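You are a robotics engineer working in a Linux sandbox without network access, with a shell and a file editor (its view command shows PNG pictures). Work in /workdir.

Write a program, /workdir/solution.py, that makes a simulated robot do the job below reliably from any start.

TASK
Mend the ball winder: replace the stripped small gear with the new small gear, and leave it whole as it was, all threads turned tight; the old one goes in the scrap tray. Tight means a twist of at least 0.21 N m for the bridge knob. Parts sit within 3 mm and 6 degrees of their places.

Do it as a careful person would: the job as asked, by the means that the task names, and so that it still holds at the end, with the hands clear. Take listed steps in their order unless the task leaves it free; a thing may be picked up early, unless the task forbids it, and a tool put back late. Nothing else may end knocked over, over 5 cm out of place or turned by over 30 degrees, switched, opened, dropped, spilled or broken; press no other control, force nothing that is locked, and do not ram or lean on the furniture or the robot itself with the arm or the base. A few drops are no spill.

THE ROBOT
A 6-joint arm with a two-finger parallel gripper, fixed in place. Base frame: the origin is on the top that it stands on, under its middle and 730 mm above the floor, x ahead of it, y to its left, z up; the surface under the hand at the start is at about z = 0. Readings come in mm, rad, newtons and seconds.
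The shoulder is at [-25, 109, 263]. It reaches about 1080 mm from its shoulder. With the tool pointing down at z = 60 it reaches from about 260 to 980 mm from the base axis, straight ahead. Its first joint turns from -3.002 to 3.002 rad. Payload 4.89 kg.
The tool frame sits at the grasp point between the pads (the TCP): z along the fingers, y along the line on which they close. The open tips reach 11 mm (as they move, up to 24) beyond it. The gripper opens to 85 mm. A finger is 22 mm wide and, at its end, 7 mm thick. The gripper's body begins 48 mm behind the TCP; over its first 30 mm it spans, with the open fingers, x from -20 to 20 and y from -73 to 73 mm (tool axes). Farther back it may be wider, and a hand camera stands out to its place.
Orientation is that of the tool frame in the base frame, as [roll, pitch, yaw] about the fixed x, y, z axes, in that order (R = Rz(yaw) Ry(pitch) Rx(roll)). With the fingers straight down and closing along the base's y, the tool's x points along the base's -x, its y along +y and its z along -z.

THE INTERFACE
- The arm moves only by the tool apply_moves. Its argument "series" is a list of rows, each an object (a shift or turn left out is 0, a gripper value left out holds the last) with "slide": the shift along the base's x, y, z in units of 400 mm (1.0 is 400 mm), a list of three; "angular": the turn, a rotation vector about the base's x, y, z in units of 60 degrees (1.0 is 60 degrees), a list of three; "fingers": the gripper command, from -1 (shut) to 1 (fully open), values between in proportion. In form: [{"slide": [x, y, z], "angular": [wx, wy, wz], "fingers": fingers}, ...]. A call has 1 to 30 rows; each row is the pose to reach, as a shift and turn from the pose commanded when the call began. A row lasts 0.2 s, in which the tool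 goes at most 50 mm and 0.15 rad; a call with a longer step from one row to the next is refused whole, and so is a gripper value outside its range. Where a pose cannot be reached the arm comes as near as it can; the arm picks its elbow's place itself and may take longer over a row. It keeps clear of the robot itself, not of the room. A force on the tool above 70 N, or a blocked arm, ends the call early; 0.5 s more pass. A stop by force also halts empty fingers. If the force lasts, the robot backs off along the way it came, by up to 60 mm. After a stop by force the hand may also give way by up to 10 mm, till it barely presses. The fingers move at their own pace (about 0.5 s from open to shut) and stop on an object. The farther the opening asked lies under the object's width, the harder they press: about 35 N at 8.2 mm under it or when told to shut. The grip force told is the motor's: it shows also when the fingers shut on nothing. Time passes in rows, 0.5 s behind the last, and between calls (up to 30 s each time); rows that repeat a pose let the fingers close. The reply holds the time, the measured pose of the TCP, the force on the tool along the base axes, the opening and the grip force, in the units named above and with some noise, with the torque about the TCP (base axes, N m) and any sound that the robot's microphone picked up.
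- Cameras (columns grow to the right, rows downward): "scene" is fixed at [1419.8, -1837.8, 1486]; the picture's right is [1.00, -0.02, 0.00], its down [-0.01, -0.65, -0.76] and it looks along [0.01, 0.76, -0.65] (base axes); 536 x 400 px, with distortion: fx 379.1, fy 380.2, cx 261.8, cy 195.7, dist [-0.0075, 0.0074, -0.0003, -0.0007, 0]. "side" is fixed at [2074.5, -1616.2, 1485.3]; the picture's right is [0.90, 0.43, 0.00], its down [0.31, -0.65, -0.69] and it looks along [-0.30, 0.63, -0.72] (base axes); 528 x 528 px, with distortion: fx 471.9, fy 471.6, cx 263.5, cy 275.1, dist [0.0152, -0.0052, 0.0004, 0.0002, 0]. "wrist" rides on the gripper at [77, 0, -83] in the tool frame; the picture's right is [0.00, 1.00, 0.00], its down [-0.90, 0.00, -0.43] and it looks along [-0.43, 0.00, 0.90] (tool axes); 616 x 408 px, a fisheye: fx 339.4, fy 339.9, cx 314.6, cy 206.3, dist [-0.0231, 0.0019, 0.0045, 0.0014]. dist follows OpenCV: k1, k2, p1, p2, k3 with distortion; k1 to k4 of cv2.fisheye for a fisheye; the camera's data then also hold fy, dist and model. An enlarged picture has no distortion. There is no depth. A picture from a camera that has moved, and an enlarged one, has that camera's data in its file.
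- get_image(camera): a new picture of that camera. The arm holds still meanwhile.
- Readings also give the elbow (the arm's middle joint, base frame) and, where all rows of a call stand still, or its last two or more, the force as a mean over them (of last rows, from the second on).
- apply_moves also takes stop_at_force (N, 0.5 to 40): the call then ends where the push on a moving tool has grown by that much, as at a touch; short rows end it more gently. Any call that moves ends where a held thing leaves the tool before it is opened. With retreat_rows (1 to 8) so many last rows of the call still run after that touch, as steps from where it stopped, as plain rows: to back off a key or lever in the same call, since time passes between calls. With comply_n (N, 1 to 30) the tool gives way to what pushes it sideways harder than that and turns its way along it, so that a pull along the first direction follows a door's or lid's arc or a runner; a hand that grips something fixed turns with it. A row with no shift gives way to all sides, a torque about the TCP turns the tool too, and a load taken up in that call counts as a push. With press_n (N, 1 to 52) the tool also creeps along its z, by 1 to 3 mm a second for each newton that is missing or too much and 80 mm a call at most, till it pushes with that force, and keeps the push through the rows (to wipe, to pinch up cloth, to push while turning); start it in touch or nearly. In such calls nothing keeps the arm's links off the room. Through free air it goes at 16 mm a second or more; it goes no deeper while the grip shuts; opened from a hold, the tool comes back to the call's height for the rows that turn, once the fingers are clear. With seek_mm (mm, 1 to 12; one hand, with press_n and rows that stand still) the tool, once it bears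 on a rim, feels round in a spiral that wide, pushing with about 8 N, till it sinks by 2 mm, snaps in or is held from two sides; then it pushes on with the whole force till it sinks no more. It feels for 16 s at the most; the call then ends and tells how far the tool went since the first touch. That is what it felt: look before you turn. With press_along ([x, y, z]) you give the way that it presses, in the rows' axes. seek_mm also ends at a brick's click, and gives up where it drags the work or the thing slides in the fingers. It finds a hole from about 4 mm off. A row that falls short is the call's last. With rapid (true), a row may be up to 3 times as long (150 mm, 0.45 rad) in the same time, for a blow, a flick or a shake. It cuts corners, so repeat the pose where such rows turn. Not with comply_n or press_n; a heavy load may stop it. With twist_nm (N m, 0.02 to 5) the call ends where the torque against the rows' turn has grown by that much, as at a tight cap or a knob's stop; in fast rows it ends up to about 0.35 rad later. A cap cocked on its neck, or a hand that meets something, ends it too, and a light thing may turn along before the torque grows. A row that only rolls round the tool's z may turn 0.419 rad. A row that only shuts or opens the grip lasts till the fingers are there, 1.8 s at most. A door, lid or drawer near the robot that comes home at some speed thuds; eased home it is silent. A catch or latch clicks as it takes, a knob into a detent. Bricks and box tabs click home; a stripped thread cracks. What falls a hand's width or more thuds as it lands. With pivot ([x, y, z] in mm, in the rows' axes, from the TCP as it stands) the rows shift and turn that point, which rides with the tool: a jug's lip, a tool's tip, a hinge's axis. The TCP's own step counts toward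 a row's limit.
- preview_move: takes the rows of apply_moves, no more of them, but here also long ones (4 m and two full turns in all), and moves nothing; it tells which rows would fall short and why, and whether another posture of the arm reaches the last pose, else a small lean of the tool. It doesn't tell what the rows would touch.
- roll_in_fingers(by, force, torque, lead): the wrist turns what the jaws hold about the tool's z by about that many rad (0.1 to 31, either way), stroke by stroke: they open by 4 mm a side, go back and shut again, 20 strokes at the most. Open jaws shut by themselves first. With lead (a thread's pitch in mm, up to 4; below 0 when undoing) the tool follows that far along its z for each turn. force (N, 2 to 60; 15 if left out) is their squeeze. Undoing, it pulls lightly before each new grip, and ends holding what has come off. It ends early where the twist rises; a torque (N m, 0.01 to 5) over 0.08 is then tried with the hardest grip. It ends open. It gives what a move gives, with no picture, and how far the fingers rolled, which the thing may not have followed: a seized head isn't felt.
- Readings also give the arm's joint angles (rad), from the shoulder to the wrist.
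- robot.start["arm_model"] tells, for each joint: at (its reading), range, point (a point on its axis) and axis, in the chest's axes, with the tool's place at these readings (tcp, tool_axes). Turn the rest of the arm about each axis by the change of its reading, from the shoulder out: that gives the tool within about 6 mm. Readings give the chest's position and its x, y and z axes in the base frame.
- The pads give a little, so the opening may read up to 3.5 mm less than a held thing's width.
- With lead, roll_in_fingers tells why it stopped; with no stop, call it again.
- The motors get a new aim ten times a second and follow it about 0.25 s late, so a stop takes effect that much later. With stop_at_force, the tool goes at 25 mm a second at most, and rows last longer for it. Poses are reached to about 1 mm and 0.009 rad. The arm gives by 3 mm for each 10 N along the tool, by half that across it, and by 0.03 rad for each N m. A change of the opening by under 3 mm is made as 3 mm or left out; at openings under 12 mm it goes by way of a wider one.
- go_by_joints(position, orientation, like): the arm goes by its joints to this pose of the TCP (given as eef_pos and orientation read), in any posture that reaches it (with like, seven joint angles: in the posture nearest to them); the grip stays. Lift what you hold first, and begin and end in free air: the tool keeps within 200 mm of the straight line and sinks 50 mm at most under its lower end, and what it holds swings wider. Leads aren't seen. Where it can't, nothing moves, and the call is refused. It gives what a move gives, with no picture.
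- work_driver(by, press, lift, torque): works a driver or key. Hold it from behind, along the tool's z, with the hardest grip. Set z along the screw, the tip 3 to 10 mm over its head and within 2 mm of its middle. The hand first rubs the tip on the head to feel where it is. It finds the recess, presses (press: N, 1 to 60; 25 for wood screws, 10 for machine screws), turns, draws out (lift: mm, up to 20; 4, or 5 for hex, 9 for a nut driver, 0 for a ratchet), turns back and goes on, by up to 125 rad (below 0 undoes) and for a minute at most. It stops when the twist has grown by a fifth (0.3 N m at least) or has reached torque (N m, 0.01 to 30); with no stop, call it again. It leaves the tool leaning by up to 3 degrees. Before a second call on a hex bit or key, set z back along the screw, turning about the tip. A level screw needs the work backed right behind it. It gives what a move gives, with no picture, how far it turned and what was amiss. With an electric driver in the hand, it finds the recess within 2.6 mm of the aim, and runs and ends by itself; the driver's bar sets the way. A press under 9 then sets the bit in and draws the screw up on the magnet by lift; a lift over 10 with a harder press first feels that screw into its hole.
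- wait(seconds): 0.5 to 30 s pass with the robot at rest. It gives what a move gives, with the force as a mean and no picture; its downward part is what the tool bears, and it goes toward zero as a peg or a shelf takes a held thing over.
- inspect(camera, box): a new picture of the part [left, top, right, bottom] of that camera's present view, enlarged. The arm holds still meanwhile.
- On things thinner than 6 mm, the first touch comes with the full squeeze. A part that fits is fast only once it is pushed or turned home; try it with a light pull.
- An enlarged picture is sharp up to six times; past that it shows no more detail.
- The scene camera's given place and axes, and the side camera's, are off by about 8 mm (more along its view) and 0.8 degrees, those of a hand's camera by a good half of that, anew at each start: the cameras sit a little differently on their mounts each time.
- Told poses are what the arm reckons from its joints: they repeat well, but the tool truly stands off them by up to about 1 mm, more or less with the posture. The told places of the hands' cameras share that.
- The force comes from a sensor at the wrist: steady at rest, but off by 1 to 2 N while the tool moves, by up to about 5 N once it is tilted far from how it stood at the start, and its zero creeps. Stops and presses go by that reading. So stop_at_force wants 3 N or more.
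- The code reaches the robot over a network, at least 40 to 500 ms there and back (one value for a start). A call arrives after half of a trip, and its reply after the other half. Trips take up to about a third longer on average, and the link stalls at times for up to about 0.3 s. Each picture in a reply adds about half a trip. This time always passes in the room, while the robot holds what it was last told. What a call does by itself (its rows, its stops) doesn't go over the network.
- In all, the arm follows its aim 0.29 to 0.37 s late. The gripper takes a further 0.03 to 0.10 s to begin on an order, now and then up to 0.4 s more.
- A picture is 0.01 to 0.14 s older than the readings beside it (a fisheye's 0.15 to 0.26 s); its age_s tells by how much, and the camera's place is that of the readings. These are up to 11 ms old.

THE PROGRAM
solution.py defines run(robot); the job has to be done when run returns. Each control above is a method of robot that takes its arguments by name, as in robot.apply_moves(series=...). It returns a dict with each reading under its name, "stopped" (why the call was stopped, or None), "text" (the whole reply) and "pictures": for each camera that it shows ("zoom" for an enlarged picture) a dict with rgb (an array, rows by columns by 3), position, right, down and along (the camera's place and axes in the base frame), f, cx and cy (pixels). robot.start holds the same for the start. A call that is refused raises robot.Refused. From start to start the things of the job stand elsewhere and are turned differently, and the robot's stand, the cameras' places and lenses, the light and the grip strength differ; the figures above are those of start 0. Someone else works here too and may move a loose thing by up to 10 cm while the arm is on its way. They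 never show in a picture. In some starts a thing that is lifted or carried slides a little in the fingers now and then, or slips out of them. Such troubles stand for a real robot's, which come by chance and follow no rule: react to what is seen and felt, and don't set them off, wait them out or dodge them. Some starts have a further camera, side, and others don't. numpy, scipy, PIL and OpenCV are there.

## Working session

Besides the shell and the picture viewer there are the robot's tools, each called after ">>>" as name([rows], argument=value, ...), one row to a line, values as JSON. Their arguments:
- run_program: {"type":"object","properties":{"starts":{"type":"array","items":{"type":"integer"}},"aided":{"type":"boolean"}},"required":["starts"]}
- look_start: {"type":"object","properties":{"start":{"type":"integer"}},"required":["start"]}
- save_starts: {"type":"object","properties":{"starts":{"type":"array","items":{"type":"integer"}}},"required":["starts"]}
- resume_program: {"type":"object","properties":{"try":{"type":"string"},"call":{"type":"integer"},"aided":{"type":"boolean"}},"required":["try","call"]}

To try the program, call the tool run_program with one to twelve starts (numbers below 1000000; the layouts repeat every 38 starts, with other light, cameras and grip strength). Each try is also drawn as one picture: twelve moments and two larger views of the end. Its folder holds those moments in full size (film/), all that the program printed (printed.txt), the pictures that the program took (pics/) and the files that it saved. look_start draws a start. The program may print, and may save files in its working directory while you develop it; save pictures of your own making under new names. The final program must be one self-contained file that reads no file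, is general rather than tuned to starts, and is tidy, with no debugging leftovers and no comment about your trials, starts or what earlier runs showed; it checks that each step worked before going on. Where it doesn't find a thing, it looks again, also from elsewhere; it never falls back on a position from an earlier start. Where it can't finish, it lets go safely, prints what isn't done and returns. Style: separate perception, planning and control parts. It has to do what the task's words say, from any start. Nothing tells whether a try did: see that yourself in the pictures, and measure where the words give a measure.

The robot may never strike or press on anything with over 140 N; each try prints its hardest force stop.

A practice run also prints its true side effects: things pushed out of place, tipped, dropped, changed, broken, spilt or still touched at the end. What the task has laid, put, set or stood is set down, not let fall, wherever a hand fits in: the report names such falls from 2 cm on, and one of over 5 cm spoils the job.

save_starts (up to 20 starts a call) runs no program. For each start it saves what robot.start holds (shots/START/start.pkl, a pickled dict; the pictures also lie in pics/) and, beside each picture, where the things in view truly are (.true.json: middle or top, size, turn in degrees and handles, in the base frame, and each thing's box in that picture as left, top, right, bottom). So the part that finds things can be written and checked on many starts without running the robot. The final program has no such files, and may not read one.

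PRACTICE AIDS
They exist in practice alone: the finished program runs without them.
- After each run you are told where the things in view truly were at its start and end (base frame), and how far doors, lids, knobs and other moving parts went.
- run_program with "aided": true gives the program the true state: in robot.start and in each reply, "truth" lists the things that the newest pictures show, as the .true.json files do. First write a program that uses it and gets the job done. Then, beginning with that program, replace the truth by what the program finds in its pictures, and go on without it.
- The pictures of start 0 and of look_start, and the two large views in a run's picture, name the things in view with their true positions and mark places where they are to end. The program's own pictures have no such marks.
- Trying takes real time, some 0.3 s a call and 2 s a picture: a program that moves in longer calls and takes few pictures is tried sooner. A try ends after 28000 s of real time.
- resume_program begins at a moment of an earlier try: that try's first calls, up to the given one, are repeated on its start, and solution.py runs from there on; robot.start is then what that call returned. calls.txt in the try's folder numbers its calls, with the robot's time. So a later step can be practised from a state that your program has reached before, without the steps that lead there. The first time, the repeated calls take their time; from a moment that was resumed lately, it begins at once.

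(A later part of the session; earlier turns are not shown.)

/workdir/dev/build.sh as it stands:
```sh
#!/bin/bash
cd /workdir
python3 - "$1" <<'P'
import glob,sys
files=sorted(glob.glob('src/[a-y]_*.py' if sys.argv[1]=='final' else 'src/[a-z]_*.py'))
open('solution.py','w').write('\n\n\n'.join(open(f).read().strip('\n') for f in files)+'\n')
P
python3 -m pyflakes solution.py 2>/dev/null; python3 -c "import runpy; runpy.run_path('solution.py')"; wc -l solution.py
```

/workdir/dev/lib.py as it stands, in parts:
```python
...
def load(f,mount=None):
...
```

>>> run_program(starts=[272,273,274,275,276,277,278,279,280,281,282,283])

```text
start 272: the program ran to its end; ended at 1295 s after 630 calls; force stops 0; side effects: none; picture: runs/061_start272/film.png
truly, at the start (base frame, mm): wooden gear middle [265.0, 575.0, 58.0], turned 90.0 degrees; new small gear middle [341.0, 233.0, 27.0], turned -52.0 degrees; gear bridge middle [265.0, 536.0, 61.0], turned 90.0 degrees; platter middle [265.0, 480.0, 75.0], turned 90.0 degrees; winding cone middle [265.0, 480.0, 122.0], turned 90.0 degrees; bridge knob middle [265.0, 412.0, 75.0], turned 90.0 degrees; bridge knob middle [265.0, 660.0, 75.0], turned 90.0 degrees; winder crank middle [288.0, 575.0, 95.0], turned 90.0 degrees; end cap middle [265.0, 480.0, 174.0], turned 90.0 degrees; stripped small gear middle [265.0, 480.0, 52.0], turned 90.0 degrees; winder scrap top [370.0, 820.0, 13.0], turned 90.0 degrees
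truly, at the end (base frame, mm): wooden gear middle [265.0, 576.0, 58.0], turned 90.0 degrees; new small gear middle [264.0, 480.0, 52.0], turned -41.0 degrees; gear bridge middle [265.0, 537.0, 61.0], turned 89.0 degrees; platter middle [265.0, 480.0, 75.0], turned 88.0 degrees; winding cone middle [264.0, 480.0, 122.0], turned 90.0 degrees; bridge knob middle [264.0, 413.0, 75.0], turned 174.0 degrees; bridge knob middle [265.0, 661.0, 75.0], turned -179.0 degrees; winder crank middle [288.0, 576.0, 95.0], turned 90.0 degrees; end cap middle [264.0, 481.0, 174.0], turned 90.0 degrees; stripped small gear middle [371.0, 820.0, 31.0], turned 44.0 degrees; winder scrap top [371.0, 821.0, 13.0], turned 90.0 degrees; ball winder base middle [264.0, 526.0, 93.0], turned 90.0 degrees; ball winder kit board middle [310.0, 531.0, 5.0], turned 90.0 degrees; ball winder leaflet middle [9.0, 531.0, 213.0], turned 91.0 degrees; scrap tray middle [371.0, 821.0, 23.0], turned 90.0 degrees
The winder is mended.

start 273: the program ran to its end; ended at 1470 s after 619 calls; force stops 0; side effects: none; picture: runs/061_start273/film.png
truly, at the start (base frame, mm): wooden gear middle [265.0, 475.0, 58.0], turned 90.0 degrees; new small gear middle [391.0, 114.0, 27.0], turned 60.0 degrees; gear bridge middle [265.0, 436.0, 61.0], turned 90.0 degrees; platter middle [265.0, 380.0, 75.0], turned 90.0 degrees; winding cone middle [265.0, 380.0, 122.0], turned 90.0 degrees; bridge knob middle [265.0, 312.0, 75.0], turned 90.0 degrees; bridge knob middle [265.0, 560.0, 75.0], turned 90.0 degrees; winder crank middle [288.0, 475.0, 95.0], turned 90.0 degrees; end cap middle [265.0, 380.0, 174.0], turned 90.0 degrees; stripped small gear middle [265.0, 380.0, 52.0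], turned 90.0 degrees; winder scrap top [370.0, 720.0, 13.0], turned 90.0 degrees; ball winder leaflet middle [7.0, 430.0, 213.0], turned 90.0 degrees; ball winder base middle [265.0, 425.0, 93.0], turned 90.0 degrees; ball winder kit board middle [310.0, 430.0, 5.0], turned 90.0 degrees
truly, at the end (base frame, mm): wooden gear middle [264.0, 474.0, 58.0], turned 90.0 degrees; new small gear middle [263.0, 379.0, 52.0], turned 57.0 degrees; gear bridge middle [264.0, 436.0, 61.0], turned 89.0 degrees; platter middle [264.0, 379.0, 75.0], turned 100.0 degrees; winding cone middle [264.0, 379.0, 122.0], turned 90.0 degrees; bridge knob middle [263.0, 311.0, 75.0], turned -178.0 degrees; bridge knob middle [264.0, 559.0, 75.0], turned 178.0 degrees; winder crank middle [287.0, 474.0, 95.0], turned 90.0 degrees; end cap middle [263.0, 379.0, 174.0], turned 108.0 degrees; stripped small gear middle [372.0, 720.0, 31.0], turned 75.0 degrees; winder scrap top [371.0, 720.0, 13.0], turned 90.0 degrees; ball winder base middle [263.0, 424.0, 93.0], turned 90.0 degrees; ball winder kit board middle [311.0, 430.0, 5.0], turned 90.0 degrees; ball winder leaflet middle [7.0, 430.0, 213.0], turned 90.0 degrees; scrap tray middle [371.0, 720.0, 23.0], turned 90.0 degrees
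The winder is mended.

start 274: the program ran to its end; ended at 1602 s after 704 calls; force stops 0; side effects: none; picture: runs/061_start274/film.png
truly, at the start (base frame, mm): wooden gear middle [265.0, 525.0, 58.0], turned 90.0 degrees; new small gear middle [424.0, 334.0, 27.0], turned 14.0 degrees; gear bridge middle [265.0, 486.0, 61.0], turned 90.0 degrees; platter middle [265.0, 430.0, 75.0], turned 90.0 degrees; winding cone middle [265.0, 430.0, 122.0], turned 90.0 degrees; bridge knob middle [265.0, 362.0, 75.0], turned 90.0 degrees; bridge knob middle [265.0, 610.0, 75.0], turned 90.0 degrees; winder crank middle [288.0, 525.0, 95.0], turned 90.0 degrees; end cap middle [265.0, 430.0, 174.0], turned 90.0 degrees; stripped small gear middle [265.0, 430.0, 52.0], turned 90.0 degrees; winder scrap top [370.0, 770.0, 13.0], turned 90.0 degrees; ball winder base middle [265.0, 475.0, 93.0], turned 90.0 degrees; ball winder kit board middle [310.0, 480.0, 5.0], turned 90.0 degrees
truly, at the end (base frame, mm): wooden gear middle [265.0, 524.0, 58.0], turned 90.0 degrees; new small gear middle [265.0, 429.0, 52.0], turned 7.0 degrees; gear bridge middle [265.0, 484.0, 61.0], turned 90.0 degrees; platter middle [265.0, 428.0, 75.0], turned 90.0 degrees; winding cone middle [265.0, 429.0, 122.0], turned 90.0 degrees; bridge knob middle [264.0, 361.0, 75.0], turned 144.0 degrees; bridge knob middle [266.0, 609.0, 75.0], turned 142.0 degrees; winder crank middle [288.0, 523.0, 95.0], turned 90.0 degrees; end cap middle [265.0, 429.0, 174.0], turned 90.0 degrees; stripped small gear middle [371.0, 770.0, 31.0], turned 50.0 degrees; winder scrap top [371.0, 770.0, 13.0], turned 90.0 degrees; ball winder base middle [265.0, 474.0, 93.0], turned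 90.0 degrees; ball winder kit board middle [311.0, 480.0, 5.0], turned 90.0 degrees; ball winder leaflet middle [7.0, 480.0, 213.0], turned 90.0 degrees; scrap tray middle [371.0, 770.0, 23.0], turned 90.0 degrees
new gear: it does not sit in its place
new gear: it does not sit in its place
The winder is mended.

start 275: the program ran to its end; ended at 1508 s after 713 calls; force stops 0; side effects: none; picture: runs/061_start275/film.png
truly, at the start (base frame, mm): wooden gear middle [265.0, 525.0, 58.0], turned 90.0 degrees; new small gear middle [460.0, 262.0, 27.0], turned -84.0 degrees; gear bridge middle [265.0, 486.0, 61.0], turned 90.0 degrees; platter middle [265.0, 430.0, 75.0], turned 90.0 degrees; winding cone middle [265.0, 430.0, 122.0], turned 90.0 degrees; bridge knob middle [265.0, 610.0, 75.0], turned 90.0 degrees; winder crank middle [288.0, 525.0, 95.0], turned 90.0 degrees; end cap middle [265.0, 430.0, 174.0], turned 90.0 degrees; stripped small gear middle [265.0, 430.0, 52.0], turned 90.0 degrees; winder scrap top [370.0, 770.0, 13.0], turned 90.0 degrees; ball winder leaflet middle [7.0, 480.0, 213.0], turned 90.0 degrees
truly, at the end (base frame, mm): wooden gear middle [264.0, 525.0, 58.0], turned 90.0 degrees; new small gear middle [263.0, 430.0, 52.0], turned -90.0 degrees; gear bridge middle [264.0, 486.0, 61.0], turned 90.0 degrees; platter middle [263.0, 429.0, 75.0], turned 83.0 degrees; winding cone middle [264.0, 430.0, 122.0], turned 84.0 degrees; bridge knob middle [263.0, 362.0, 75.0], turned 177.0 degrees; bridge knob middle [264.0, 610.0, 75.0], turned 134.0 degrees; winder crank middle [287.0, 525.0, 95.0], turned 90.0 degrees; end cap middle [263.0, 430.0, 174.0], turned 90.0 degrees; stripped small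 gear middle [370.0, 771.0, 31.0], turned 50.0 degrees; winder scrap top [370.0, 770.0, 13.0], turned 90.0 degrees; ball winder base middle [264.0, 475.0, 93.0], turned 90.0 degrees; ball winder kit board middle [310.0, 480.0, 5.0], turned 90.0 degrees; ball winder leaflet middle [7.0, 480.0, 213.0], turned 90.0 degrees; scrap tray middle [370.0, 770.0, 23.0], turned 90.0 degrees
new gear: it slipped from the fingers
new gear: it slipped from the fingers
new gear: it has to be set down and taken anew
The winder is mended.

start 276: the program ran to its end; ended at 1472 s after 614 calls; force stops 0; side effects: none; picture: runs/061_start276/film.png
truly, at the start (base frame, mm): wooden gear middle [215.0, 575.0, 58.0], turned 90.0 degrees; new small gear middle [257.0, 310.0, 27.0], turned 30.0 degrees; gear bridge middle [215.0, 536.0, 61.0], turned 90.0 degrees; platter middle [215.0, 480.0, 75.0], turned 90.0 degrees; winding cone middle [215.0, 480.0, 122.0], turned 90.0 degrees; bridge knob middle [215.0, 412.0, 75.0], turned 90.0 degrees; bridge knob middle [215.0, 660.0, 75.0], turned 90.0 degrees; winder crank middle [238.0, 575.0, 95.0], turned 90.0 degrees; end cap middle [215.0, 480.0, 174.0], turned 90.0 degrees; winder scrap top [320.0, 820.0, 13.0], turned 90.0 degrees; ball winder base middle [215.0, 525.0, 93.0], turned 90.0 degrees
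truly, at the end (base frame, mm): wooden gear middle [214.0, 575.0, 58.0], turned 90.0 degrees; new small gear middle [214.0, 480.0, 52.0], turned 25.0 degrees; gear bridge middle [214.0, 536.0, 61.0], turned 90.0 degrees; platter middle [214.0, 480.0, 75.0], turned 88.0 degrees; winding cone middle [214.0, 480.0, 122.0], turned 90.0 degrees; bridge knob middle [214.0, 412.0, 75.0], turned 85.0 degrees; bridge knob middle [215.0, 660.0, 75.0], turned 175.0 degrees; winder crank middle [237.0, 575.0, 95.0], turned 90.0 degrees; end cap middle [214.0, 480.0, 174.0], turned 91.0 degrees; stripped small gear middle [320.0, 820.0, 31.0], turned 50.0 degrees; winder scrap top [320.0, 820.0, 13.0], turned 90.0 degrees; ball winder base middle [214.0, 525.0, 93.0], turned 90.0 degrees; ball winder kit board middle [260.0, 530.0, 5.0], turned 90.0 degrees; ball winder leaflet middle [-43.0, 530.0, 213.0], turned 90.0 degrees; scrap tray middle [320.0, 820.0, 23.0], turned 90.0 degrees
The winder is mended.

start 277: the program ran to its end; ended at 1504 s after 735 calls; force stops 0; side effects: none; picture: runs/061_start277/film.png
truly, at the start (base frame, mm): wooden gear middle [265.0, 475.0, 58.0], turned 90.0 degrees; new small gear middle [389.0, 429.0, 27.0], turned -47.0 degrees; gear bridge middle [265.0, 436.0, 61.0], turned 90.0 degrees; platter middle [265.0, 380.0, 75.0], turned 90.0 degrees; winding cone middle [265.0, 380.0, 122.0], turned 90.0 degrees; bridge knob middle [265.0, 312.0, 75.0], turned 90.0 degrees; bridge knob middle [265.0, 560.0, 75.0], turned 90.0 degrees; winder crank middle [288.0, 475.0, 95.0], turned 90.0 degrees; end cap middle [265.0, 380.0, 174.0], turned 90.0 degrees; stripped small gear middle [265.0, 380.0, 52.0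], turned 90.0 degrees; winder scrap top [370.0, 720.0, 13.0], turned 90.0 degrees
truly, at the end (base frame, mm): wooden gear middle [264.0, 475.0, 58.0], turned 90.0 degrees; new small gear middle [264.0, 379.0, 52.0], turned -41.0 degrees; gear bridge middle [263.0, 436.0, 61.0], turned 90.0 degrees; platter middle [263.0, 379.0, 75.0], turned 93.0 degrees; winding cone middle [263.0, 380.0, 122.0], turned 90.0 degrees; bridge knob middle [263.0, 312.0, 75.0], turned 145.0 degrees; bridge knob middle [265.0, 560.0, 75.0], turned 144.0 degrees; winder crank middle [287.0, 474.0, 95.0], turned 90.0 degrees; end cap middle [264.0, 380.0, 174.0], turned 90.0 degrees; stripped small gear middle [370.0, 720.0, 31.0], turned 75.0 degrees; winder scrap top [371.0, 720.0, 13.0], turned 90.0 degrees; ball winder base middle [264.0, 425.0, 93.0], turned 90.0 degrees; ball winder kit board middle [311.0, 430.0, 5.0], turned 90.0 degrees; ball winder leaflet middle [7.0, 430.0, 213.0], turned 90.0 degrees; scrap tray middle [371.0, 720.0, 23.0], turned 90.0 degrees
gear bridge: it slipped from the fingers
gear bridge: it has to be set down and taken anew
crank: it has to be set down and taken anew
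The winder is mended.

start 278: the program ran to its end; ended at 1440 s after 618 calls; force stops 0; side effects: none; picture: runs/061_start278/film.png
truly, at the start (base frame, mm): wooden gear middle [265.0, 525.0, 58.0], turned 90.0 degrees; new small gear middle [415.0, 210.0, 27.0], turned 42.0 degrees; gear bridge middle [265.0, 486.0, 61.0], turned 90.0 degrees; platter middle [265.0, 430.0, 75.0], turned 90.0 degrees; winding cone middle [265.0, 430.0, 122.0], turned 90.0 degrees; bridge knob middle [265.0, 362.0, 75.0], turned 90.0 degrees; bridge knob middle [265.0, 610.0, 75.0], turned 90.0 degrees; winder crank middle [288.0, 525.0, 95.0], turned 90.0 degrees; stripped small gear middle [265.0, 430.0, 52.0], turned 90.0 degrees; winder scrap top [244.0, 707.0, 13.0], turned 173.0 degrees; ball winder leaflet middle [7.0, 480.0, 213.0], turned 90.0 degrees; scrap tray middle [244.0, 707.0, 23.0], turned 173.0 degrees; ball winder base middle [265.0, 475.0, 93.0], turned 90.0 degrees; ball winder kit board middle [310.0, 480.0, 5.0], turned 90.0 degrees
truly, at the end (base frame, mm): wooden gear middle [264.0, 525.0, 58.0], turned 89.0 degrees; new small gear middle [263.0, 430.0, 52.0], turned 40.0 degrees; gear bridge middle [264.0, 486.0, 61.0], turned 89.0 degrees; platter middle [263.0, 429.0, 75.0], turned 88.0 degrees; winding cone middle [263.0, 430.0, 122.0], turned 90.0 degrees; bridge knob middle [262.0, 362.0, 75.0], turned 121.0 degrees; bridge knob middle [265.0, 610.0, 75.0], turned 111.0 degrees; winder crank middle [287.0, 524.0, 95.0], turned 89.0 degrees; end cap middle [263.0, 430.0, 174.0], turned 89.0 degrees; stripped small gear middle [245.0, 708.0, 31.0], turned 90.0 degrees; winder scrap top [245.0, 708.0, 13.0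], turned 173.0 degrees; ball winder base middle [264.0, 475.0, 93.0], turned 89.0 degrees; ball winder kit board middle [311.0, 481.0, 5.0], turned 90.0 degrees; ball winder leaflet middle [7.0, 480.0, 213.0], turned 90.0 degrees; scrap tray middle [245.0, 708.0, 23.0], turned 173.0 degrees
The winder is mended.

start 279: the program ran to its end; ended at 1305 s after 614 calls; force stops 0; side effects: none; picture: runs/061_start279/film.png
truly, at the start (base frame, mm): wooden gear middle [265.0, 475.0, 58.0], turned 90.0 degrees; new small gear middle [411.0, 220.0, 27.0], turned 99.0 degrees; gear bridge middle [265.0, 436.0, 61.0], turned 90.0 degrees; platter middle [265.0, 380.0, 75.0], turned 90.0 degrees; winding cone middle [265.0, 380.0, 122.0], turned 90.0 degrees; bridge knob middle [265.0, 312.0, 75.0], turned 90.0 degrees; bridge knob middle [265.0, 560.0, 75.0], turned 90.0 degrees; winder crank middle [288.0, 475.0, 95.0], turned 90.0 degrees; end cap middle [265.0, 380.0, 174.0], turned 90.0 degrees; stripped small gear middle [265.0, 380.0, 52.0], turned 90.0 degrees; winder scrap top [370.0, 720.0, 13.0], turned 90.0 degrees; ball winder leaflet middle [7.0, 430.0, 213.0], turned 90.0 degrees
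truly, at the end (base frame, mm): wooden gear middle [264.0, 475.0, 58.0], turned 90.0 degrees; new small gear middle [263.0, 380.0, 52.0], turned 107.0 degrees; gear bridge middle [263.0, 436.0, 61.0], turned 90.0 degrees; platter middle [263.0, 380.0, 75.0], turned 74.0 degrees; winding cone middle [264.0, 380.0, 122.0], turned 89.0 degrees; bridge knob middle [263.0, 312.0, 75.0], turned -134.0 degrees; bridge knob middle [264.0, 560.0, 75.0], turned -153.0 degrees; winder crank middle [287.0, 475.0, 95.0], turned 90.0 degrees; end cap middle [263.0, 380.0, 174.0], turned 90.0 degrees; stripped small gear middle [369.0, 721.0, 31.0], turned 75.0 degrees; winder scrap top [370.0, 720.0, 13.0], turned 90.0 degrees; ball winder base middle [263.0, 425.0, 93.0], turned 90.0 degrees; ball winder kit board middle [310.0, 430.0, 5.0], turned 90.0 degrees; ball winder leaflet middle [5.0, 431.0, 213.0], turned 89.0 degrees; scrap tray middle [370.0, 720.0, 23.0], turned 90.0 degrees
The winder is mended.

start 280: the program ran to its end; ended at 1283 s after 642 calls; force stops 0; side effects: none; picture: runs/061_start280/film.png
truly, at the start (base frame, mm): wooden gear middle [215.0, 575.0, 58.0], turned 90.0 degrees; new small gear middle [321.0, 190.0, 27.0], turned -50.0 degrees; gear bridge middle [215.0, 536.0, 61.0], turned 90.0 degrees; platter middle [215.0, 480.0, 75.0], turned 90.0 degrees; winding cone middle [215.0, 480.0, 122.0], turned 90.0 degrees; bridge knob middle [215.0, 412.0, 75.0], turned 90.0 degrees; bridge knob middle [215.0, 660.0, 75.0], turned 90.0 degrees; winder crank middle [238.0, 575.0, 95.0], turned 90.0 degrees; end cap middle [215.0, 480.0, 174.0], turned 90.0 degrees; stripped small gear middle [215.0, 480.0, 52.0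], turned 90.0 degrees; winder scrap top [320.0, 820.0, 13.0], turned 90.0 degrees; ball winder leaflet middle [-43.0, 530.0, 213.0], turned 90.0 degrees
truly, at the end (base frame, mm): wooden gear middle [214.0, 575.0, 58.0], turned 90.0 degrees; new small gear middle [214.0, 480.0, 52.0], turned -57.0 degrees; gear bridge middle [213.0, 536.0, 61.0], turned 90.0 degrees; platter middle [214.0, 479.0, 75.0], turned 88.0 degrees; winding cone middle [214.0, 479.0, 122.0], turned 90.0 degrees; bridge knob middle [214.0, 412.0, 75.0], turned 94.0 degrees; bridge knob middle [214.0, 660.0, 75.0], turned -177.0 degrees; winder crank middle [237.0, 575.0, 95.0], turned 90.0 degrees; end cap middle [214.0, 480.0, 174.0], turned 90.0 degrees; stripped small gear middle [319.0, 820.0, 31.0], turned 50.0 degrees; winder scrap top [320.0, 820.0, 13.0], turned 90.0 degrees; ball winder base middle [214.0, 525.0, 93.0], turned 90.0 degrees; ball winder kit board middle [260.0, 530.0, 5.0], turned 90.0 degrees; ball winder leaflet middle [-43.0, 530.0, 213.0], turned 90.0 degrees; scrap tray middle [320.0, 820.0, 23.0], turned 90.0 degrees
The winder is mended.

start 281: the program ran to its end; ended at 1575 s after 705 calls; force stops 0; side effects: none; picture: runs/061_start281/film.png
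truly, at the start (base frame, mm): wooden gear middle [265.0, 525.0, 58.0], turned 90.0 degrees; new small gear middle [462.0, 250.0, 27.0], turned 110.0 degrees; gear bridge middle [265.0, 486.0, 61.0], turned 90.0 degrees; platter middle [265.0, 430.0, 75.0], turned 90.0 degrees; winding cone middle [265.0, 430.0, 122.0], turned 90.0 degrees; bridge knob middle [265.0, 362.0, 75.0], turned 90.0 degrees; bridge knob middle [265.0, 610.0, 75.0], turned 90.0 degrees; winder crank middle [288.0, 525.0, 95.0], turned 90.0 degrees; end cap middle [265.0, 430.0, 174.0], turned 90.0 degrees; stripped small gear middle [265.0, 430.0, 52.0], turned 90.0 degrees; winder scrap top [370.0, 770.0, 13.0], turned 90.0 degrees; ball winder kit board middle [310.0, 480.0, 5.0], turned 90.0 degrees
truly, at the end (base frame, mm): wooden gear middle [265.0, 525.0, 58.0], turned 90.0 degrees; new small gear middle [265.0, 430.0, 52.0], turned 106.0 degrees; gear bridge middle [265.0, 486.0, 61.0], turned 90.0 degrees; platter middle [265.0, 430.0, 75.0], turned 89.0 degrees; winding cone middle [264.0, 430.0, 122.0], turned 89.0 degrees; bridge knob middle [265.0, 362.0, 75.0], turned -173.0 degrees; bridge knob middle [265.0, 610.0, 75.0], turned -177.0 degrees; winder crank middle [288.0, 525.0, 95.0], turned 90.0 degrees; end cap middle [265.0, 430.0, 174.0], turned 90.0 degrees; stripped small gear middle [370.0, 770.0, 31.0], turned 50.0 degrees; winder scrap top [371.0, 770.0, 13.0], turned 90.0 degrees; ball winder base middle [265.0, 475.0, 93.0], turned 90.0 degrees; ball winder kit board middle [311.0, 480.0, 5.0], turned 90.0 degrees; ball winder leaflet middle [7.0, 480.0, 213.0], turned 90.0 degrees; scrap tray middle [371.0, 770.0, 23.0], turned 90.0 degrees
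left bridge knob: it slipped from the fingers
gear bridge: it slipped from the fingers
The winder is mended.

start 282: the program ran to its end; ended at 1128 s after 555 calls; force stops 0; side effects: none; picture: runs/061_start282/film.png
truly, at the start (base frame, mm): wooden gear middle [265.0, 525.0, 58.0], turned 90.0 degrees; new small gear middle [305.0, 228.0, 27.0], turned -136.0 degrees; gear bridge middle [265.0, 486.0, 61.0], turned 90.0 degrees; platter middle [265.0, 430.0, 75.0], turned 90.0 degrees; winding cone middle [265.0, 430.0, 122.0], turned 90.0 degrees; bridge knob middle [265.0, 362.0, 75.0], turned 90.0 degrees; bridge knob middle [265.0, 610.0, 75.0], turned 90.0 degrees; winder crank middle [288.0, 525.0, 95.0], turned 90.0 degrees; end cap middle [265.0, 430.0, 174.0], turned 90.0 degrees; stripped small gear middle [265.0, 430.0, 52.0], turned 90.0 degrees; winder scrap top [370.0, 770.0, 13.0], turned 90.0 degrees; ball winder leaflet middle [5.0, 481.0, 213.0], turned 90.0 degrees; ball winder base middle [265.0, 475.0, 93.0], turned 90.0 degrees
truly, at the end (base frame, mm): wooden gear middle [263.0, 525.0, 58.0], turned 89.0 degrees; new small gear middle [262.0, 430.0, 52.0], turned -140.0 degrees; gear bridge middle [263.0, 486.0, 61.0], turned 89.0 degrees; platter middle [403.0, 248.0, 14.0], turned 90.0 degrees; winding cone middle [416.0, 128.0, 51.0], turned 90.0 degrees; bridge knob middle [261.0, 362.0, 75.0], turned 142.0 degrees; bridge knob middle [265.0, 610.0, 75.0], turned 127.0 degrees; winder crank middle [429.0, 772.0, 60.0], turned -43.0 degrees; end cap middle [212.0, 692.0, 17.0], turned 90.0 degrees; stripped small gear middle [367.0, 773.0, 31.0], turned 50.0 degrees; winder scrap top [368.0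, 772.0, 13.0], turned 91.0 degrees; scrap tray middle [368.0, 772.0, 23.0], turned 91.0 degrees; ball winder kit board middle [310.0, 481.0, 5.0], turned 90.0 degrees; ball winder base middle [263.0, 475.0, 93.0], turned 89.0 degrees
crank: the arm fell short
crank: the arm fell short
crank: the arm fell short
crank: the arm fell short
crank: the arm fell short
crank: the arm fell short
crank: the arm fell short
crank: the arm fell short
crank: the arm fell short
crank: the arm fell short
Stopped, because the crank could not be moved. Not done: put on the crank, put on the platter, put on the winding cone, put on the end cap, check the scrap tray.

start 283: the program ran to its end; ended at 1369 s after 605 calls; force stops 0; side effects: none; picture: runs/061_start283/film.png
truly, at the start (base frame, mm): wooden gear middle [265.0, 575.0, 58.0], turned 90.0 degrees; new small gear middle [434.0, 471.0, 27.0], turned -37.0 degrees; gear bridge middle [265.0, 536.0, 61.0], turned 90.0 degrees; platter middle [265.0, 480.0, 75.0], turned 90.0 degrees; winding cone middle [265.0, 480.0, 122.0], turned 90.0 degrees; bridge knob middle [265.0, 412.0, 75.0], turned 90.0 degrees; bridge knob middle [265.0, 660.0, 75.0], turned 90.0 degrees; winder crank middle [288.0, 575.0, 95.0], turned 90.0 degrees; end cap middle [265.0, 480.0, 174.0], turned 90.0 degrees; stripped small gear middle [265.0, 480.0, 52.0], turned 90.0 degrees; winder scrap top [370.0, 820.0, 13.0], turned 90.0 degrees; ball winder base middle [265.0, 525.0, 93.0], turned 90.0 degrees; ball winder leaflet middle [7.0, 530.0, 213.0], turned 90.0 degrees; ball winder kit board middle [310.0, 530.0, 5.0], turned 90.0 degrees
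truly, at the end (base frame, mm): wooden gear middle [264.0, 573.0, 58.0], turned 89.0 degrees; new small gear middle [263.0, 478.0, 52.0], turned -41.0 degrees; gear bridge middle [264.0, 534.0, 61.0], turned 90.0 degrees; platter middle [263.0, 478.0, 75.0], turned 97.0 degrees; winding cone middle [263.0, 478.0, 122.0], turned 90.0 degrees; bridge knob middle [262.0, 410.0, 75.0], turned 98.0 degrees; bridge knob middle [265.0, 658.0, 75.0], turned 126.0 degrees; winder crank middle [287.0, 573.0, 95.0], turned 89.0 degrees; end cap middle [263.0, 478.0, 174.0], turned 90.0 degrees; stripped small gear middle [371.0, 820.0, 31.0], turned 50.0 degrees; winder scrap top [371.0, 820.0, 13.0], turned 90.0 degrees; ball winder base middle [264.0, 523.0, 93.0], turned 89.0 degrees; ball winder kit board middle [311.0, 530.0, 5.0], turned 90.0 degrees; ball winder leaflet middle [7.0, 530.0, 213.0], turned 90.0 degrees; scrap tray middle [371.0, 820.0, 23.0], turned 90.0 degrees
The winder is mended.
```

```bash
cd /workdir && tail -45 runs/061_start282/calls.txt | tr '\n' ';'; ls runs/061_start282/pics | tail -12; ls runs/061_start282/film; for r in runs/061_start*; do case $r in *282|*274) ;; *) rm -rf $r/pics;; esac; done; cat src/z_debug.py
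```

```text
511 1022.1 s apply_moves;512 1035.8 s roll_in_fingers;513 1037.1 s apply_moves;514 1039.3 s apply_moves;515 1039.4 s get_image;516 1042.9 s apply_moves;517 1045.5 s apply_moves;518 1045.6 s get_image;519 1048.2 s apply_moves;520 1051.8 s apply_moves;521 1051.9 s get_image;522 1052.0 s inspect;523 1055.4 s apply_moves;524 1056.9 s apply_moves;525 1058.5 s apply_moves;526 1058.6 s get_image;527 1058.7 s inspect;528 1062.3 s apply_moves;529 1065.0 s apply_moves;530 1066.5 s apply_moves;531 1069.1 s apply_moves;532 1070.6 s apply_moves;533 1073.3 s apply_moves;534 1074.8 s apply_moves;535 1077.4 s apply_moves;536 1078.9 s apply_moves;537 1081.5 s apply_moves;538 1083.0 s apply_moves;539 1085.7 s apply_moves;540 1087.3 s apply_moves;541 1090.0 s apply_moves;542 1092.3 s apply_moves;543 1094.1 s apply_moves;544 1096.7 s apply_moves;545 1099.3 s apply_moves;546 1102.0 s apply_moves;547 1104.7 s apply_moves;548 1107.6 s apply_moves;549 1108.8 s apply_moves;550 1115.5 s apply_moves;551 1120.3 s apply_moves;552 1121.7 s apply_moves;553 1124.0 s apply_moves;554 1125.5 s apply_moves;555 1128.2 s apply_moves;568_wrist.json
568_wrist.png
571_wrist.json
571_wrist.png
574_wrist.json
574_wrist.png
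575_zoom.json
575_zoom.png
580_wrist.json
580_wrist.png
581_zoom.json
581_zoom.png
00_0s.png
01_39s.png
02_95s.png
03_136s.png
04_205s.png
05_290s.png
06_357s.png
07_499s.png
08_688s.png
09_858s.png
10_1005s.png
11_1128s.png


# ---------------- development only ----------------
import pickle, time, traceback
np.set_printoptions(precision=1, suppress=True, linewidth=220)
NAMES = {CAP: 'end cap', CONE: 'winding cone', PLATTER: 'platter', CRANK: 'winder crank', LEFT_KNOB: 'bridge knob', RIGHT_KNOB: 'bridge knob',
         BRIDGE: 'gear bridge', OLD_GEAR: 'stripped small gear', NEW_GEAR: 'new small gear', TRAY: 'winder scrap', WINDER: 'ball winder base'}
CENTRES = {CAP: (0, 0, 8), CONE: (0, 0, 42), PLATTER: (0, 0, 5), CRANK: (0, -22.5, 24.5), LEFT_KNOB: (0, 0, 9), RIGHT_KNOB: (0, 0, 9), BRIDGE: (56, 0, 5),
           OLD_GEAR: (0, 0, 18), NEW_GEAR: (0, 0, 18), TRAY: (0, 0, 4), WINDER: (45, 0, 83.5)}
class D: truth = []; n = 0; calls = 0; m = None; log = None; last = ''; clock = 0; quiet = 0
def log(*a):
    if not D.quiet: print(f'[{D.calls} {D.clock:.0f}s]', *a, file=D.log, flush=True)
def six(T): return np.r_[T[:3, 3], np.degrees(Rotation.from_matrix(T[:3, :3]).as_rotvec())]
def versus(thing, pose):
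    c = apply(pose, CENTRES[thing])
    L = [t for t in D.truth if t['name'] in (NAMES[thing], thing.name)]
    if not L: return f'at {c} lean {lean(pose):.1f} (no truth)'
    t = min(L, key=lambda t: np.linalg.norm(c - (t.get('centre') or t['top'])))
    return f"at {c} err {c - (t.get('centre') or t['top'])} yaw {heading(pose):.1f}/{t['yaw']} lean {lean(pose):.1f}/{t.get('tilt')}"
import os, re
START = int((re.findall(r'start(\d+)', os.getcwd()) or [0])[-1]); IR = np.random.default_rng(START)
D.carries = 0; D.drops = set(IR.choice(19, 3, replace=False).tolist()) if 5000 <= START < 6000 else set()
def inject(r, name, k):
    if not (name == 'apply_moves' and D.m.hold and len(k) == 1 and len(k['series']) > 7 and any(f.name == 'fly' for f in traceback.extract_stack())): return
    D.carries += 1
    if D.carries - 1 not in D.drops: return
    rows = [dict(x) for x in k['series']]; n = int(IR.integers(2, max(len(rows) - 4, 3)))
    rows = rows[:n + 3]; rows[n]['fingers'] = min(2 * (D.m.hold.width + 12) / 85 - 1, 1)
    r.apply_moves(series=rows); o = dict(r.apply_moves(series=[{}, {}, {'fingers': -1}, {}, {}]))
    o['stopped'] = 'stopped: the held thing left the tool'; log('INJECTED DROP', D.m.hold.part.name, n, len(k['series']))
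    return o
class Spy:
    def __init__(s, r): s.r = r; s.start = r.start; s.Refused = r.Refused
    def __getattr__(s, name):
        def f(**k):
            o = inject(s.r, name, k) or getattr(s.r, name)(**k); D.calls += 1; D.clock = o.get('clock', D.clock)
            if o.get('pictures'): D.truth = o.get('truth') or []
            if name in ('apply_moves', 'roll_in_fingers', 'wait'):
                opts = {a: b for a, b in k.items() if a != 'series'}
                log('    .', name[:5], len(k.get('series', ())), opts or '', 'p', np.array(o['eef_pos']), 'o', np.degrees(D.m.planner.arm.polar(tool_pose(o))[3:5]).round().astype(int), 'f', np.array(o.get('mean force') or o['ft_force']), 'tz', o['torque'][2], 'w', o['width'], o['gripper_force'], o.get('heard') or '', (o['stopped'] or '')[:90],
                    'REACH' if 'out of reach' in o['text'] else '')
            return o
        return f
def wrap(owner, name, after=None, before=None, quiet=0):
    old = getattr(owner, name) if not isinstance(owner, dict) else owner[name]
    def new(*a, **k):
        if before: before(*a, **k)
        D.quiet += quiet
        try: r = old(*a, **k)
        finally: D.quiet -= quiet
        if after: after(r, *a, **k)
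        return r
    owner.__setitem__(name, new) if isinstance(owner, dict) else setattr(owner, name, new)
def state():
    m = D.m
    return dict(poses={t.name: p for t, p in m.scene.poses.items()}, part=m.hold and m.hold.part.name, held=m.hold and m.hold.pose, mount=m.eyes.mount,
                fixtures=[p for _, p in m.scene.fixtures[:1]], mat=np.packbits(m.scene.mat))
def keep(v, *a):
    D.n += 1; D.last = f'v_{D.calls:04d}'
    pic = dict(jpg=cv2.imencode('.jpg', v.rgb, [1, 97, cv2.IMWRITE_JPEG_SAMPLING_FACTOR, cv2.IMWRITE_JPEG_SAMPLING_FACTOR_444])[1], told=v.told, focal=v.focal, centre=v.centre, fisheye=v.fisheye, tool=v.tool, opening=v.opening, truth=D.truth, **state())
    pic['mat'] = None if D.n != 20 else pic['mat']
    pickle.dump(pic, open(D.last + '.pk', 'wb'))
wrap(Eyes, 'look', keep); wrap(Eyes, 'zoom', keep)
G = globals()
wrap(G, 'sight', lambda r, views, scene, thing, guess: log('  sight', D.last, thing.name, f'{r.support:.2f}', 'moved', origin(r.pose) - origin(guess), versus(thing, r.pose)))
wrap(G, 'sight_on_post', lambda r, views, scene, thing, h=0: log('  onpost', D.last, thing.name, f'{r.support:.2f}', six(inverse(scene.home(thing)) @ r.pose), versus(thing, r.pose)))
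wrap(G, 'sight_in_hand', lambda r, views, scene, thing, held: log('  inhand', D.last, thing.name, f'{r.support:.2f}', 'slid', six(shift(z=-15) @ r.pose @ inverse(held) @ shift(z=15)), versus(thing, views[0].tool @ r.pose)))
wrap(G, 'search', lambda r, views, scene, thing, *a, **k: views and log('  SEARCH', D.last, len(views), thing.name, f'{r.support:.2f}', versus(thing, r.pose)), quiet=1)
wrap(G, 'is_gone', lambda r, view, scene, thing: r and log('  GONE', D.last, thing.name, versus(thing, scene.poses[thing])))
wrap(G, 'search_winder', lambda r, view: log('  winder', f'{r.support:.2f}', versus(WINDER, r.pose)), quiet=1)
wrap(G, 'calibrate', lambda r, views, *a: log('  calibrate', len(views), f'{r.support:.2f}', six(r.mount), versus(WINDER, r.pose)))
for name in ('take', 'park', 'scrap', 'put_on', 'recover', 'find', 'unscrew', 'screw_on', 'slide_on', 'withdraw'):
    wrap(Mender, name, before=lambda m, *a, name=name: log(name.upper(), *[getattr(x, 'name', x) for x in a[:1]], m.hold.part.name if m.hold else ''))
wrap(Mender, 'examine', before=lambda m, thing, guess: log('EXAMINE', thing.name, versus(thing, guess)))
wrap(Planner, 'parking', lambda r, p, hold: log('  spot', hold.part.name, origin(r), f'lean {lean(r):.0f} hand', np.degrees(p.arm.polar(hold.tool(r))[3:5])), quiet=1)
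wrap(Planner, 'grasp', lambda r, p, part: log('  grasp', part.name, origin(r[0]), np.degrees(p.arm.polar(r[0])[3:5]), 'w', r[1].width, f'rest lean {lean(r[1].rest[0]):.0f}', 'usual' if r[1].is_usual else 'PINCH'))
_init = Trouble.__init__
def _trouble(s, *a): _init(s, *a); log('TROUBLE', *a, '<-', '/'.join(f.name for f in traceback.extract_stack()[-9:-1] if f.name != 'new'))
Trouble.__init__ = _trouble
wrap(Mender, '__init__', lambda r, m, robot: setattr(D, 'm', m))
_run = run
def run(robot):
    D.log = open('log.txt', 'w'); t = time.process_time()
    try: _run(Spy(robot))
    except SystemExit: pass
    log('cpu', time.process_time() - t)
```

View /workdir/runs/061_start282/film.png

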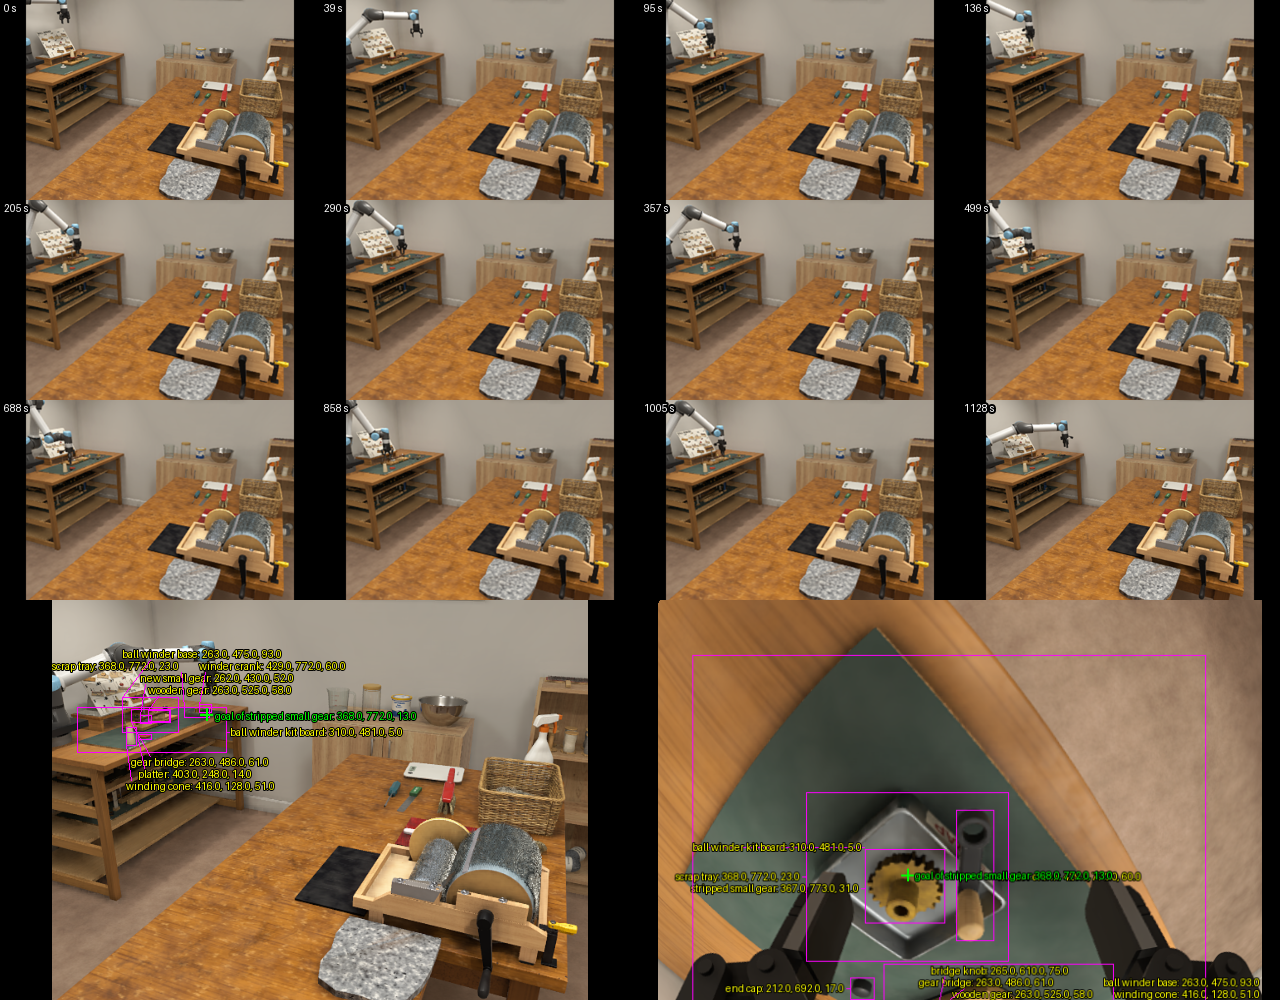

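```bash
cd /workdir && dev/build.sh && python3 - <<'E'
import json,numpy as np
for n in (568,571,574,580):
    d=json.load(open(f'/workdir/runs/061_start282/pics/{n}_wrist.json')); print(n,{k:np.round(d[k],2).tolist() for k in ('position','right','along')})
E
sed -i 's/'"'"'REACH'"'"' if '"'"'out of reach'"'"' in o\['"'"'text'"'"'\] else '"'"''"'"')/("REACH " + o["text"][:330].replace("\\n", " ") + str(o.get("joint angles"))) if "out of reach" in o["text"] else "")/' src/z_debug.py; grep -n REACH src/z_debug.py; dev/build.sh
```

```text
2053 solution.py
568 {'position': [286.1, 536.0, 239.0], 'right': [-0.96, -0.28, -0.0], 'along': [-0.12, 0.42, -0.9]}
571 {'position': [442.8, 667.1, 178.5], 'right': [-0.01, -1.0, -0.0], 'along': [-0.43, 0.0, -0.9]}
574 {'position': [443.8, 667.4, 118.3], 'right': [-0.01, -1.0, -0.01], 'along': [-0.43, 0.01, -0.9]}
580 {'position': [443.5, 668.7, 133.1], 'right': [0.0, -1.0, -0.0], 'along': [-0.43, -0.0, -0.9]}
41:                    ("REACH " + o["text"][:330].replace("\n", " ") + str(o.get("joint angles"))) if "out of reach" in o["text"] else "")
2053 solution.py
```

>>> run_program(starts=[282,274])

```text
start 282: the program ran to its end; ended at 1201 s after 614 calls; force stops 0; side effects: none; picture: runs/062_start282/film.png
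truly, at the start (base frame, mm): wooden gear middle [265.0, 525.0, 58.0], turned 90.0 degrees; new small gear middle [305.0, 228.0, 27.0], turned -136.0 degrees; gear bridge middle [265.0, 486.0, 61.0], turned 90.0 degrees; platter middle [265.0, 430.0, 75.0], turned 90.0 degrees; winding cone middle [265.0, 430.0, 122.0], turned 90.0 degrees; bridge knob middle [265.0, 362.0, 75.0], turned 90.0 degrees; bridge knob middle [265.0, 610.0, 75.0], turned 90.0 degrees; winder crank middle [288.0, 525.0, 95.0], turned 90.0 degrees; end cap middle [265.0, 430.0, 174.0], turned 90.0 degrees; stripped small gear middle [265.0, 430.0, 52.0], turned 90.0 degrees; winder scrap top [370.0, 770.0, 13.0], turned 90.0 degrees; ball winder leaflet middle [5.0, 481.0, 213.0], turned 90.0 degrees; ball winder base middle [265.0, 475.0, 93.0], turned 90.0 degrees
truly, at the end (base frame, mm): wooden gear middle [263.0, 525.0, 58.0], turned 89.0 degrees; new small gear middle [263.0, 430.0, 52.0], turned -140.0 degrees; gear bridge middle [263.0, 486.0, 61.0], turned 89.0 degrees; platter middle [262.0, 430.0, 75.0], turned 89.0 degrees; winding cone middle [262.0, 430.0, 122.0], turned 90.0 degrees; bridge knob middle [262.0, 362.0, 75.0], turned 110.0 degrees; bridge knob middle [264.0, 610.0, 75.0], turned 178.0 degrees; winder crank middle [286.0, 525.0, 95.0], turned 90.0 degrees; end cap middle [262.0, 430.0, 174.0], turned 91.0 degrees; stripped small gear middle [370.0, 771.0, 31.0], turned 50.0 degrees; winder scrap top [371.0, 771.0, 13.0], turned 90.0 degrees; ball winder base middle [263.0, 475.0, 93.0], turned 89.0 degrees; ball winder kit board middle [311.0, 481.0, 5.0], turned 90.0 degrees; ball winder leaflet middle [5.0, 481.0, 213.0], turned 90.0 degrees; scrap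 tray middle [371.0, 771.0, 23.0], turned 90.0 degrees
The winder is mended.

start 274: the program ran to its end; ended at 1589 s after 708 calls; force stops 0; side effects: none; picture: runs/062_start274/film.png
truly, at the start (base frame, mm): wooden gear middle [265.0, 525.0, 58.0], turned 90.0 degrees; new small gear middle [424.0, 334.0, 27.0], turned 14.0 degrees; gear bridge middle [265.0, 486.0, 61.0], turned 90.0 degrees; platter middle [265.0, 430.0, 75.0], turned 90.0 degrees; winding cone middle [265.0, 430.0, 122.0], turned 90.0 degrees; bridge knob middle [265.0, 362.0, 75.0], turned 90.0 degrees; bridge knob middle [265.0, 610.0, 75.0], turned 90.0 degrees; winder crank middle [288.0, 525.0, 95.0], turned 90.0 degrees; end cap middle [265.0, 430.0, 174.0], turned 90.0 degrees; stripped small gear middle [265.0, 430.0, 52.0], turned 90.0 degrees; winder scrap top [370.0, 770.0, 13.0], turned 90.0 degrees; ball winder base middle [265.0, 475.0, 93.0], turned 90.0 degrees; ball winder kit board middle [310.0, 480.0, 5.0], turned 90.0 degrees
truly, at the end (base frame, mm): wooden gear middle [265.0, 523.0, 58.0], turned 90.0 degrees; new small gear middle [265.0, 429.0, 52.0], turned 7.0 degrees; gear bridge middle [266.0, 485.0, 61.0], turned 90.0 degrees; platter middle [265.0, 428.0, 75.0], turned 90.0 degrees; winding cone middle [265.0, 429.0, 122.0], turned 90.0 degrees; bridge knob middle [265.0, 360.0, 75.0], turned 126.0 degrees; bridge knob middle [265.0, 608.0, 75.0], turned 142.0 degrees; winder crank middle [288.0, 523.0, 95.0], turned 90.0 degrees; end cap middle [265.0, 428.0, 174.0], turned 89.0 degrees; stripped small gear middle [371.0, 770.0, 31.0], turned 50.0 degrees; winder scrap top [371.0, 770.0, 13.0], turned 90.0 degrees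; ball winder base middle [265.0, 473.0, 93.0], turned 90.0 degrees; ball winder kit board middle [311.0, 480.0, 5.0], turned 90.0 degrees; ball winder leaflet middle [7.0, 480.0, 213.0], turned 90.0 degrees; scrap tray middle [371.0, 770.0, 23.0], turned 90.0 degrees
new gear: it does not sit in its place
new gear: it does not sit in its place
The winder is mended.
```

```bash
cd /workdir && rm -rf runs/062*/pics; grep -n -A22 "TAKE crank" runs/062_start282/log.txt | tail -24 | cut -c1-170; cat > solution.py <<'E'
def run(robot):
    print(robot.start["text"][:1100])
E
```

```text
--
540:[512 1033s] TAKE crank 
541-[512 1033s]   grasp crank [272.4 682.4  35.1] [90.3  0. ] w 22 rest lean 0 usual
542-[513 1035s]     . apply 6  p [272.3 682.5 130.4] o [90  0] f [-0.2  0.2  0.9] tz -0.02 w 36.0 0.0   
543-[514 1038s]     . apply 10 {'stop_at_force': 6.0} p [272.  682.1  95.4] o [91  0] f [0.6 0.3 1. ] tz 0.0 w 36.0 0.0   
544-[515 1038s]   sight v_0515 crank 0.85 moved [0.7 0.5 0.1] at [273.  705.3  33.9] lean 0.3 (no truth)
545-[515 1038s]   SEARCH v_0515 1 crank 0.83 at [273.  705.1  33.9] lean 1.0 (no truth)
546-[516 1040s]     . apply 3  p [273.7 682.8  95.4] o [90  0] f [ 0.1 -0.1  0.2] tz 0.0 w 36.0 0.1   
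547-[517 1044s]     . apply 15 {'stop_at_force': 6.0} p [273.2 683.   35.2] o [90  0] f [ 0.3 -0.1  0.5] tz 0.03 w 36.0 0.0   
548-[519 1044s]   sight v_0519 crank 0.78 moved [-0.5  0.   0.4] at [272.6 705.6  34. ] lean 0.4 (no truth)
549-[519 1044s]   SEARCH v_0519 2 crank 0.81 at [272.6 704.9  35. ] lean 1.5 (no truth)
550-[520 1048s]     . apply 3 {'stop_at_force': 6.0} p [272.1 682.8  35.3] o [90  0] f [0.  0.  0.7] tz 0.03 w 36.0 0.1   
551-[521 1050s]     . apply 3  p [272.1 682.8  35.2] o [90  0] f [-0.4  0.7  0.6] tz 0.02 w 22.1 40.8   
552-[522 1051s]     . apply 5 {'stop_at_force': 12} p [272.1 682.5  49.8] o [90  0] f [-0.1  0.6 -0.1] tz -0.02 w 22.1 40.6   
553-[524 1051s]   inhand v_0524 crank 0.73 slid [-0.1  0.6 -0.3 -0.2  0.7  1. ] at [272.4 705.6  48.7] lean 0.9 (no truth)
554-[524 1051s] PUT_ON crank
555-[525 1056s]     . apply 18  p [262.9 525.5 133.8] o [ 0 -1] f [ 0.3  0.6 -0.2] tz 0.0 w 22.1 40.6   
556-[526 1058s]     . apply 5 {'stop_at_force': 6.0} p [262.6 524.3 122.4] o [ 0 -1] f [ 0.5 -0.4  0.4] tz -0.01 w 22.1 40.9   
557-[528 1058s]   inhand v_0528 crank 0.84 slid [ 0.2  0.8 -0.4  0.   3.2  2.1] at [286.2 524.  120.8] lean 3.0 (no truth)
558-[528 1058s]   sight v_0528 winder 0.92 moved [ 0.3  0.8 -0.1] at [263.  475.7  93.3] lean 0.0 (no truth)
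559-[529 1059s]     . apply 4 {'stop_at_force': 6.0} p [262.5 524.9 122. ] o [ 3 -4] f [ 0.2  0.3 -0.1] tz -0.01 w 22.1 40.9   
560-[531 1059s]   inhand v_0531 crank 0.83 slid [-0.2 -0.   0.   0.  -0.   0.1] at [286.3 525.6 121.6] lean 0.0 (no truth)
561-[531 1059s]   sight v_0531 winder 0.90 moved [-0.1  0.  -0. ] at [262.9 475.7  93.3] lean 0.0 (no truth)
562-[532 1061s]     . apply 3 {'stop_at_force': 6.0} p [262.4 524.9 120.5] o [ 3 -4] f [ 0.5  0.1 -0.5] tz -0.01 w 22.1 40.4   
```

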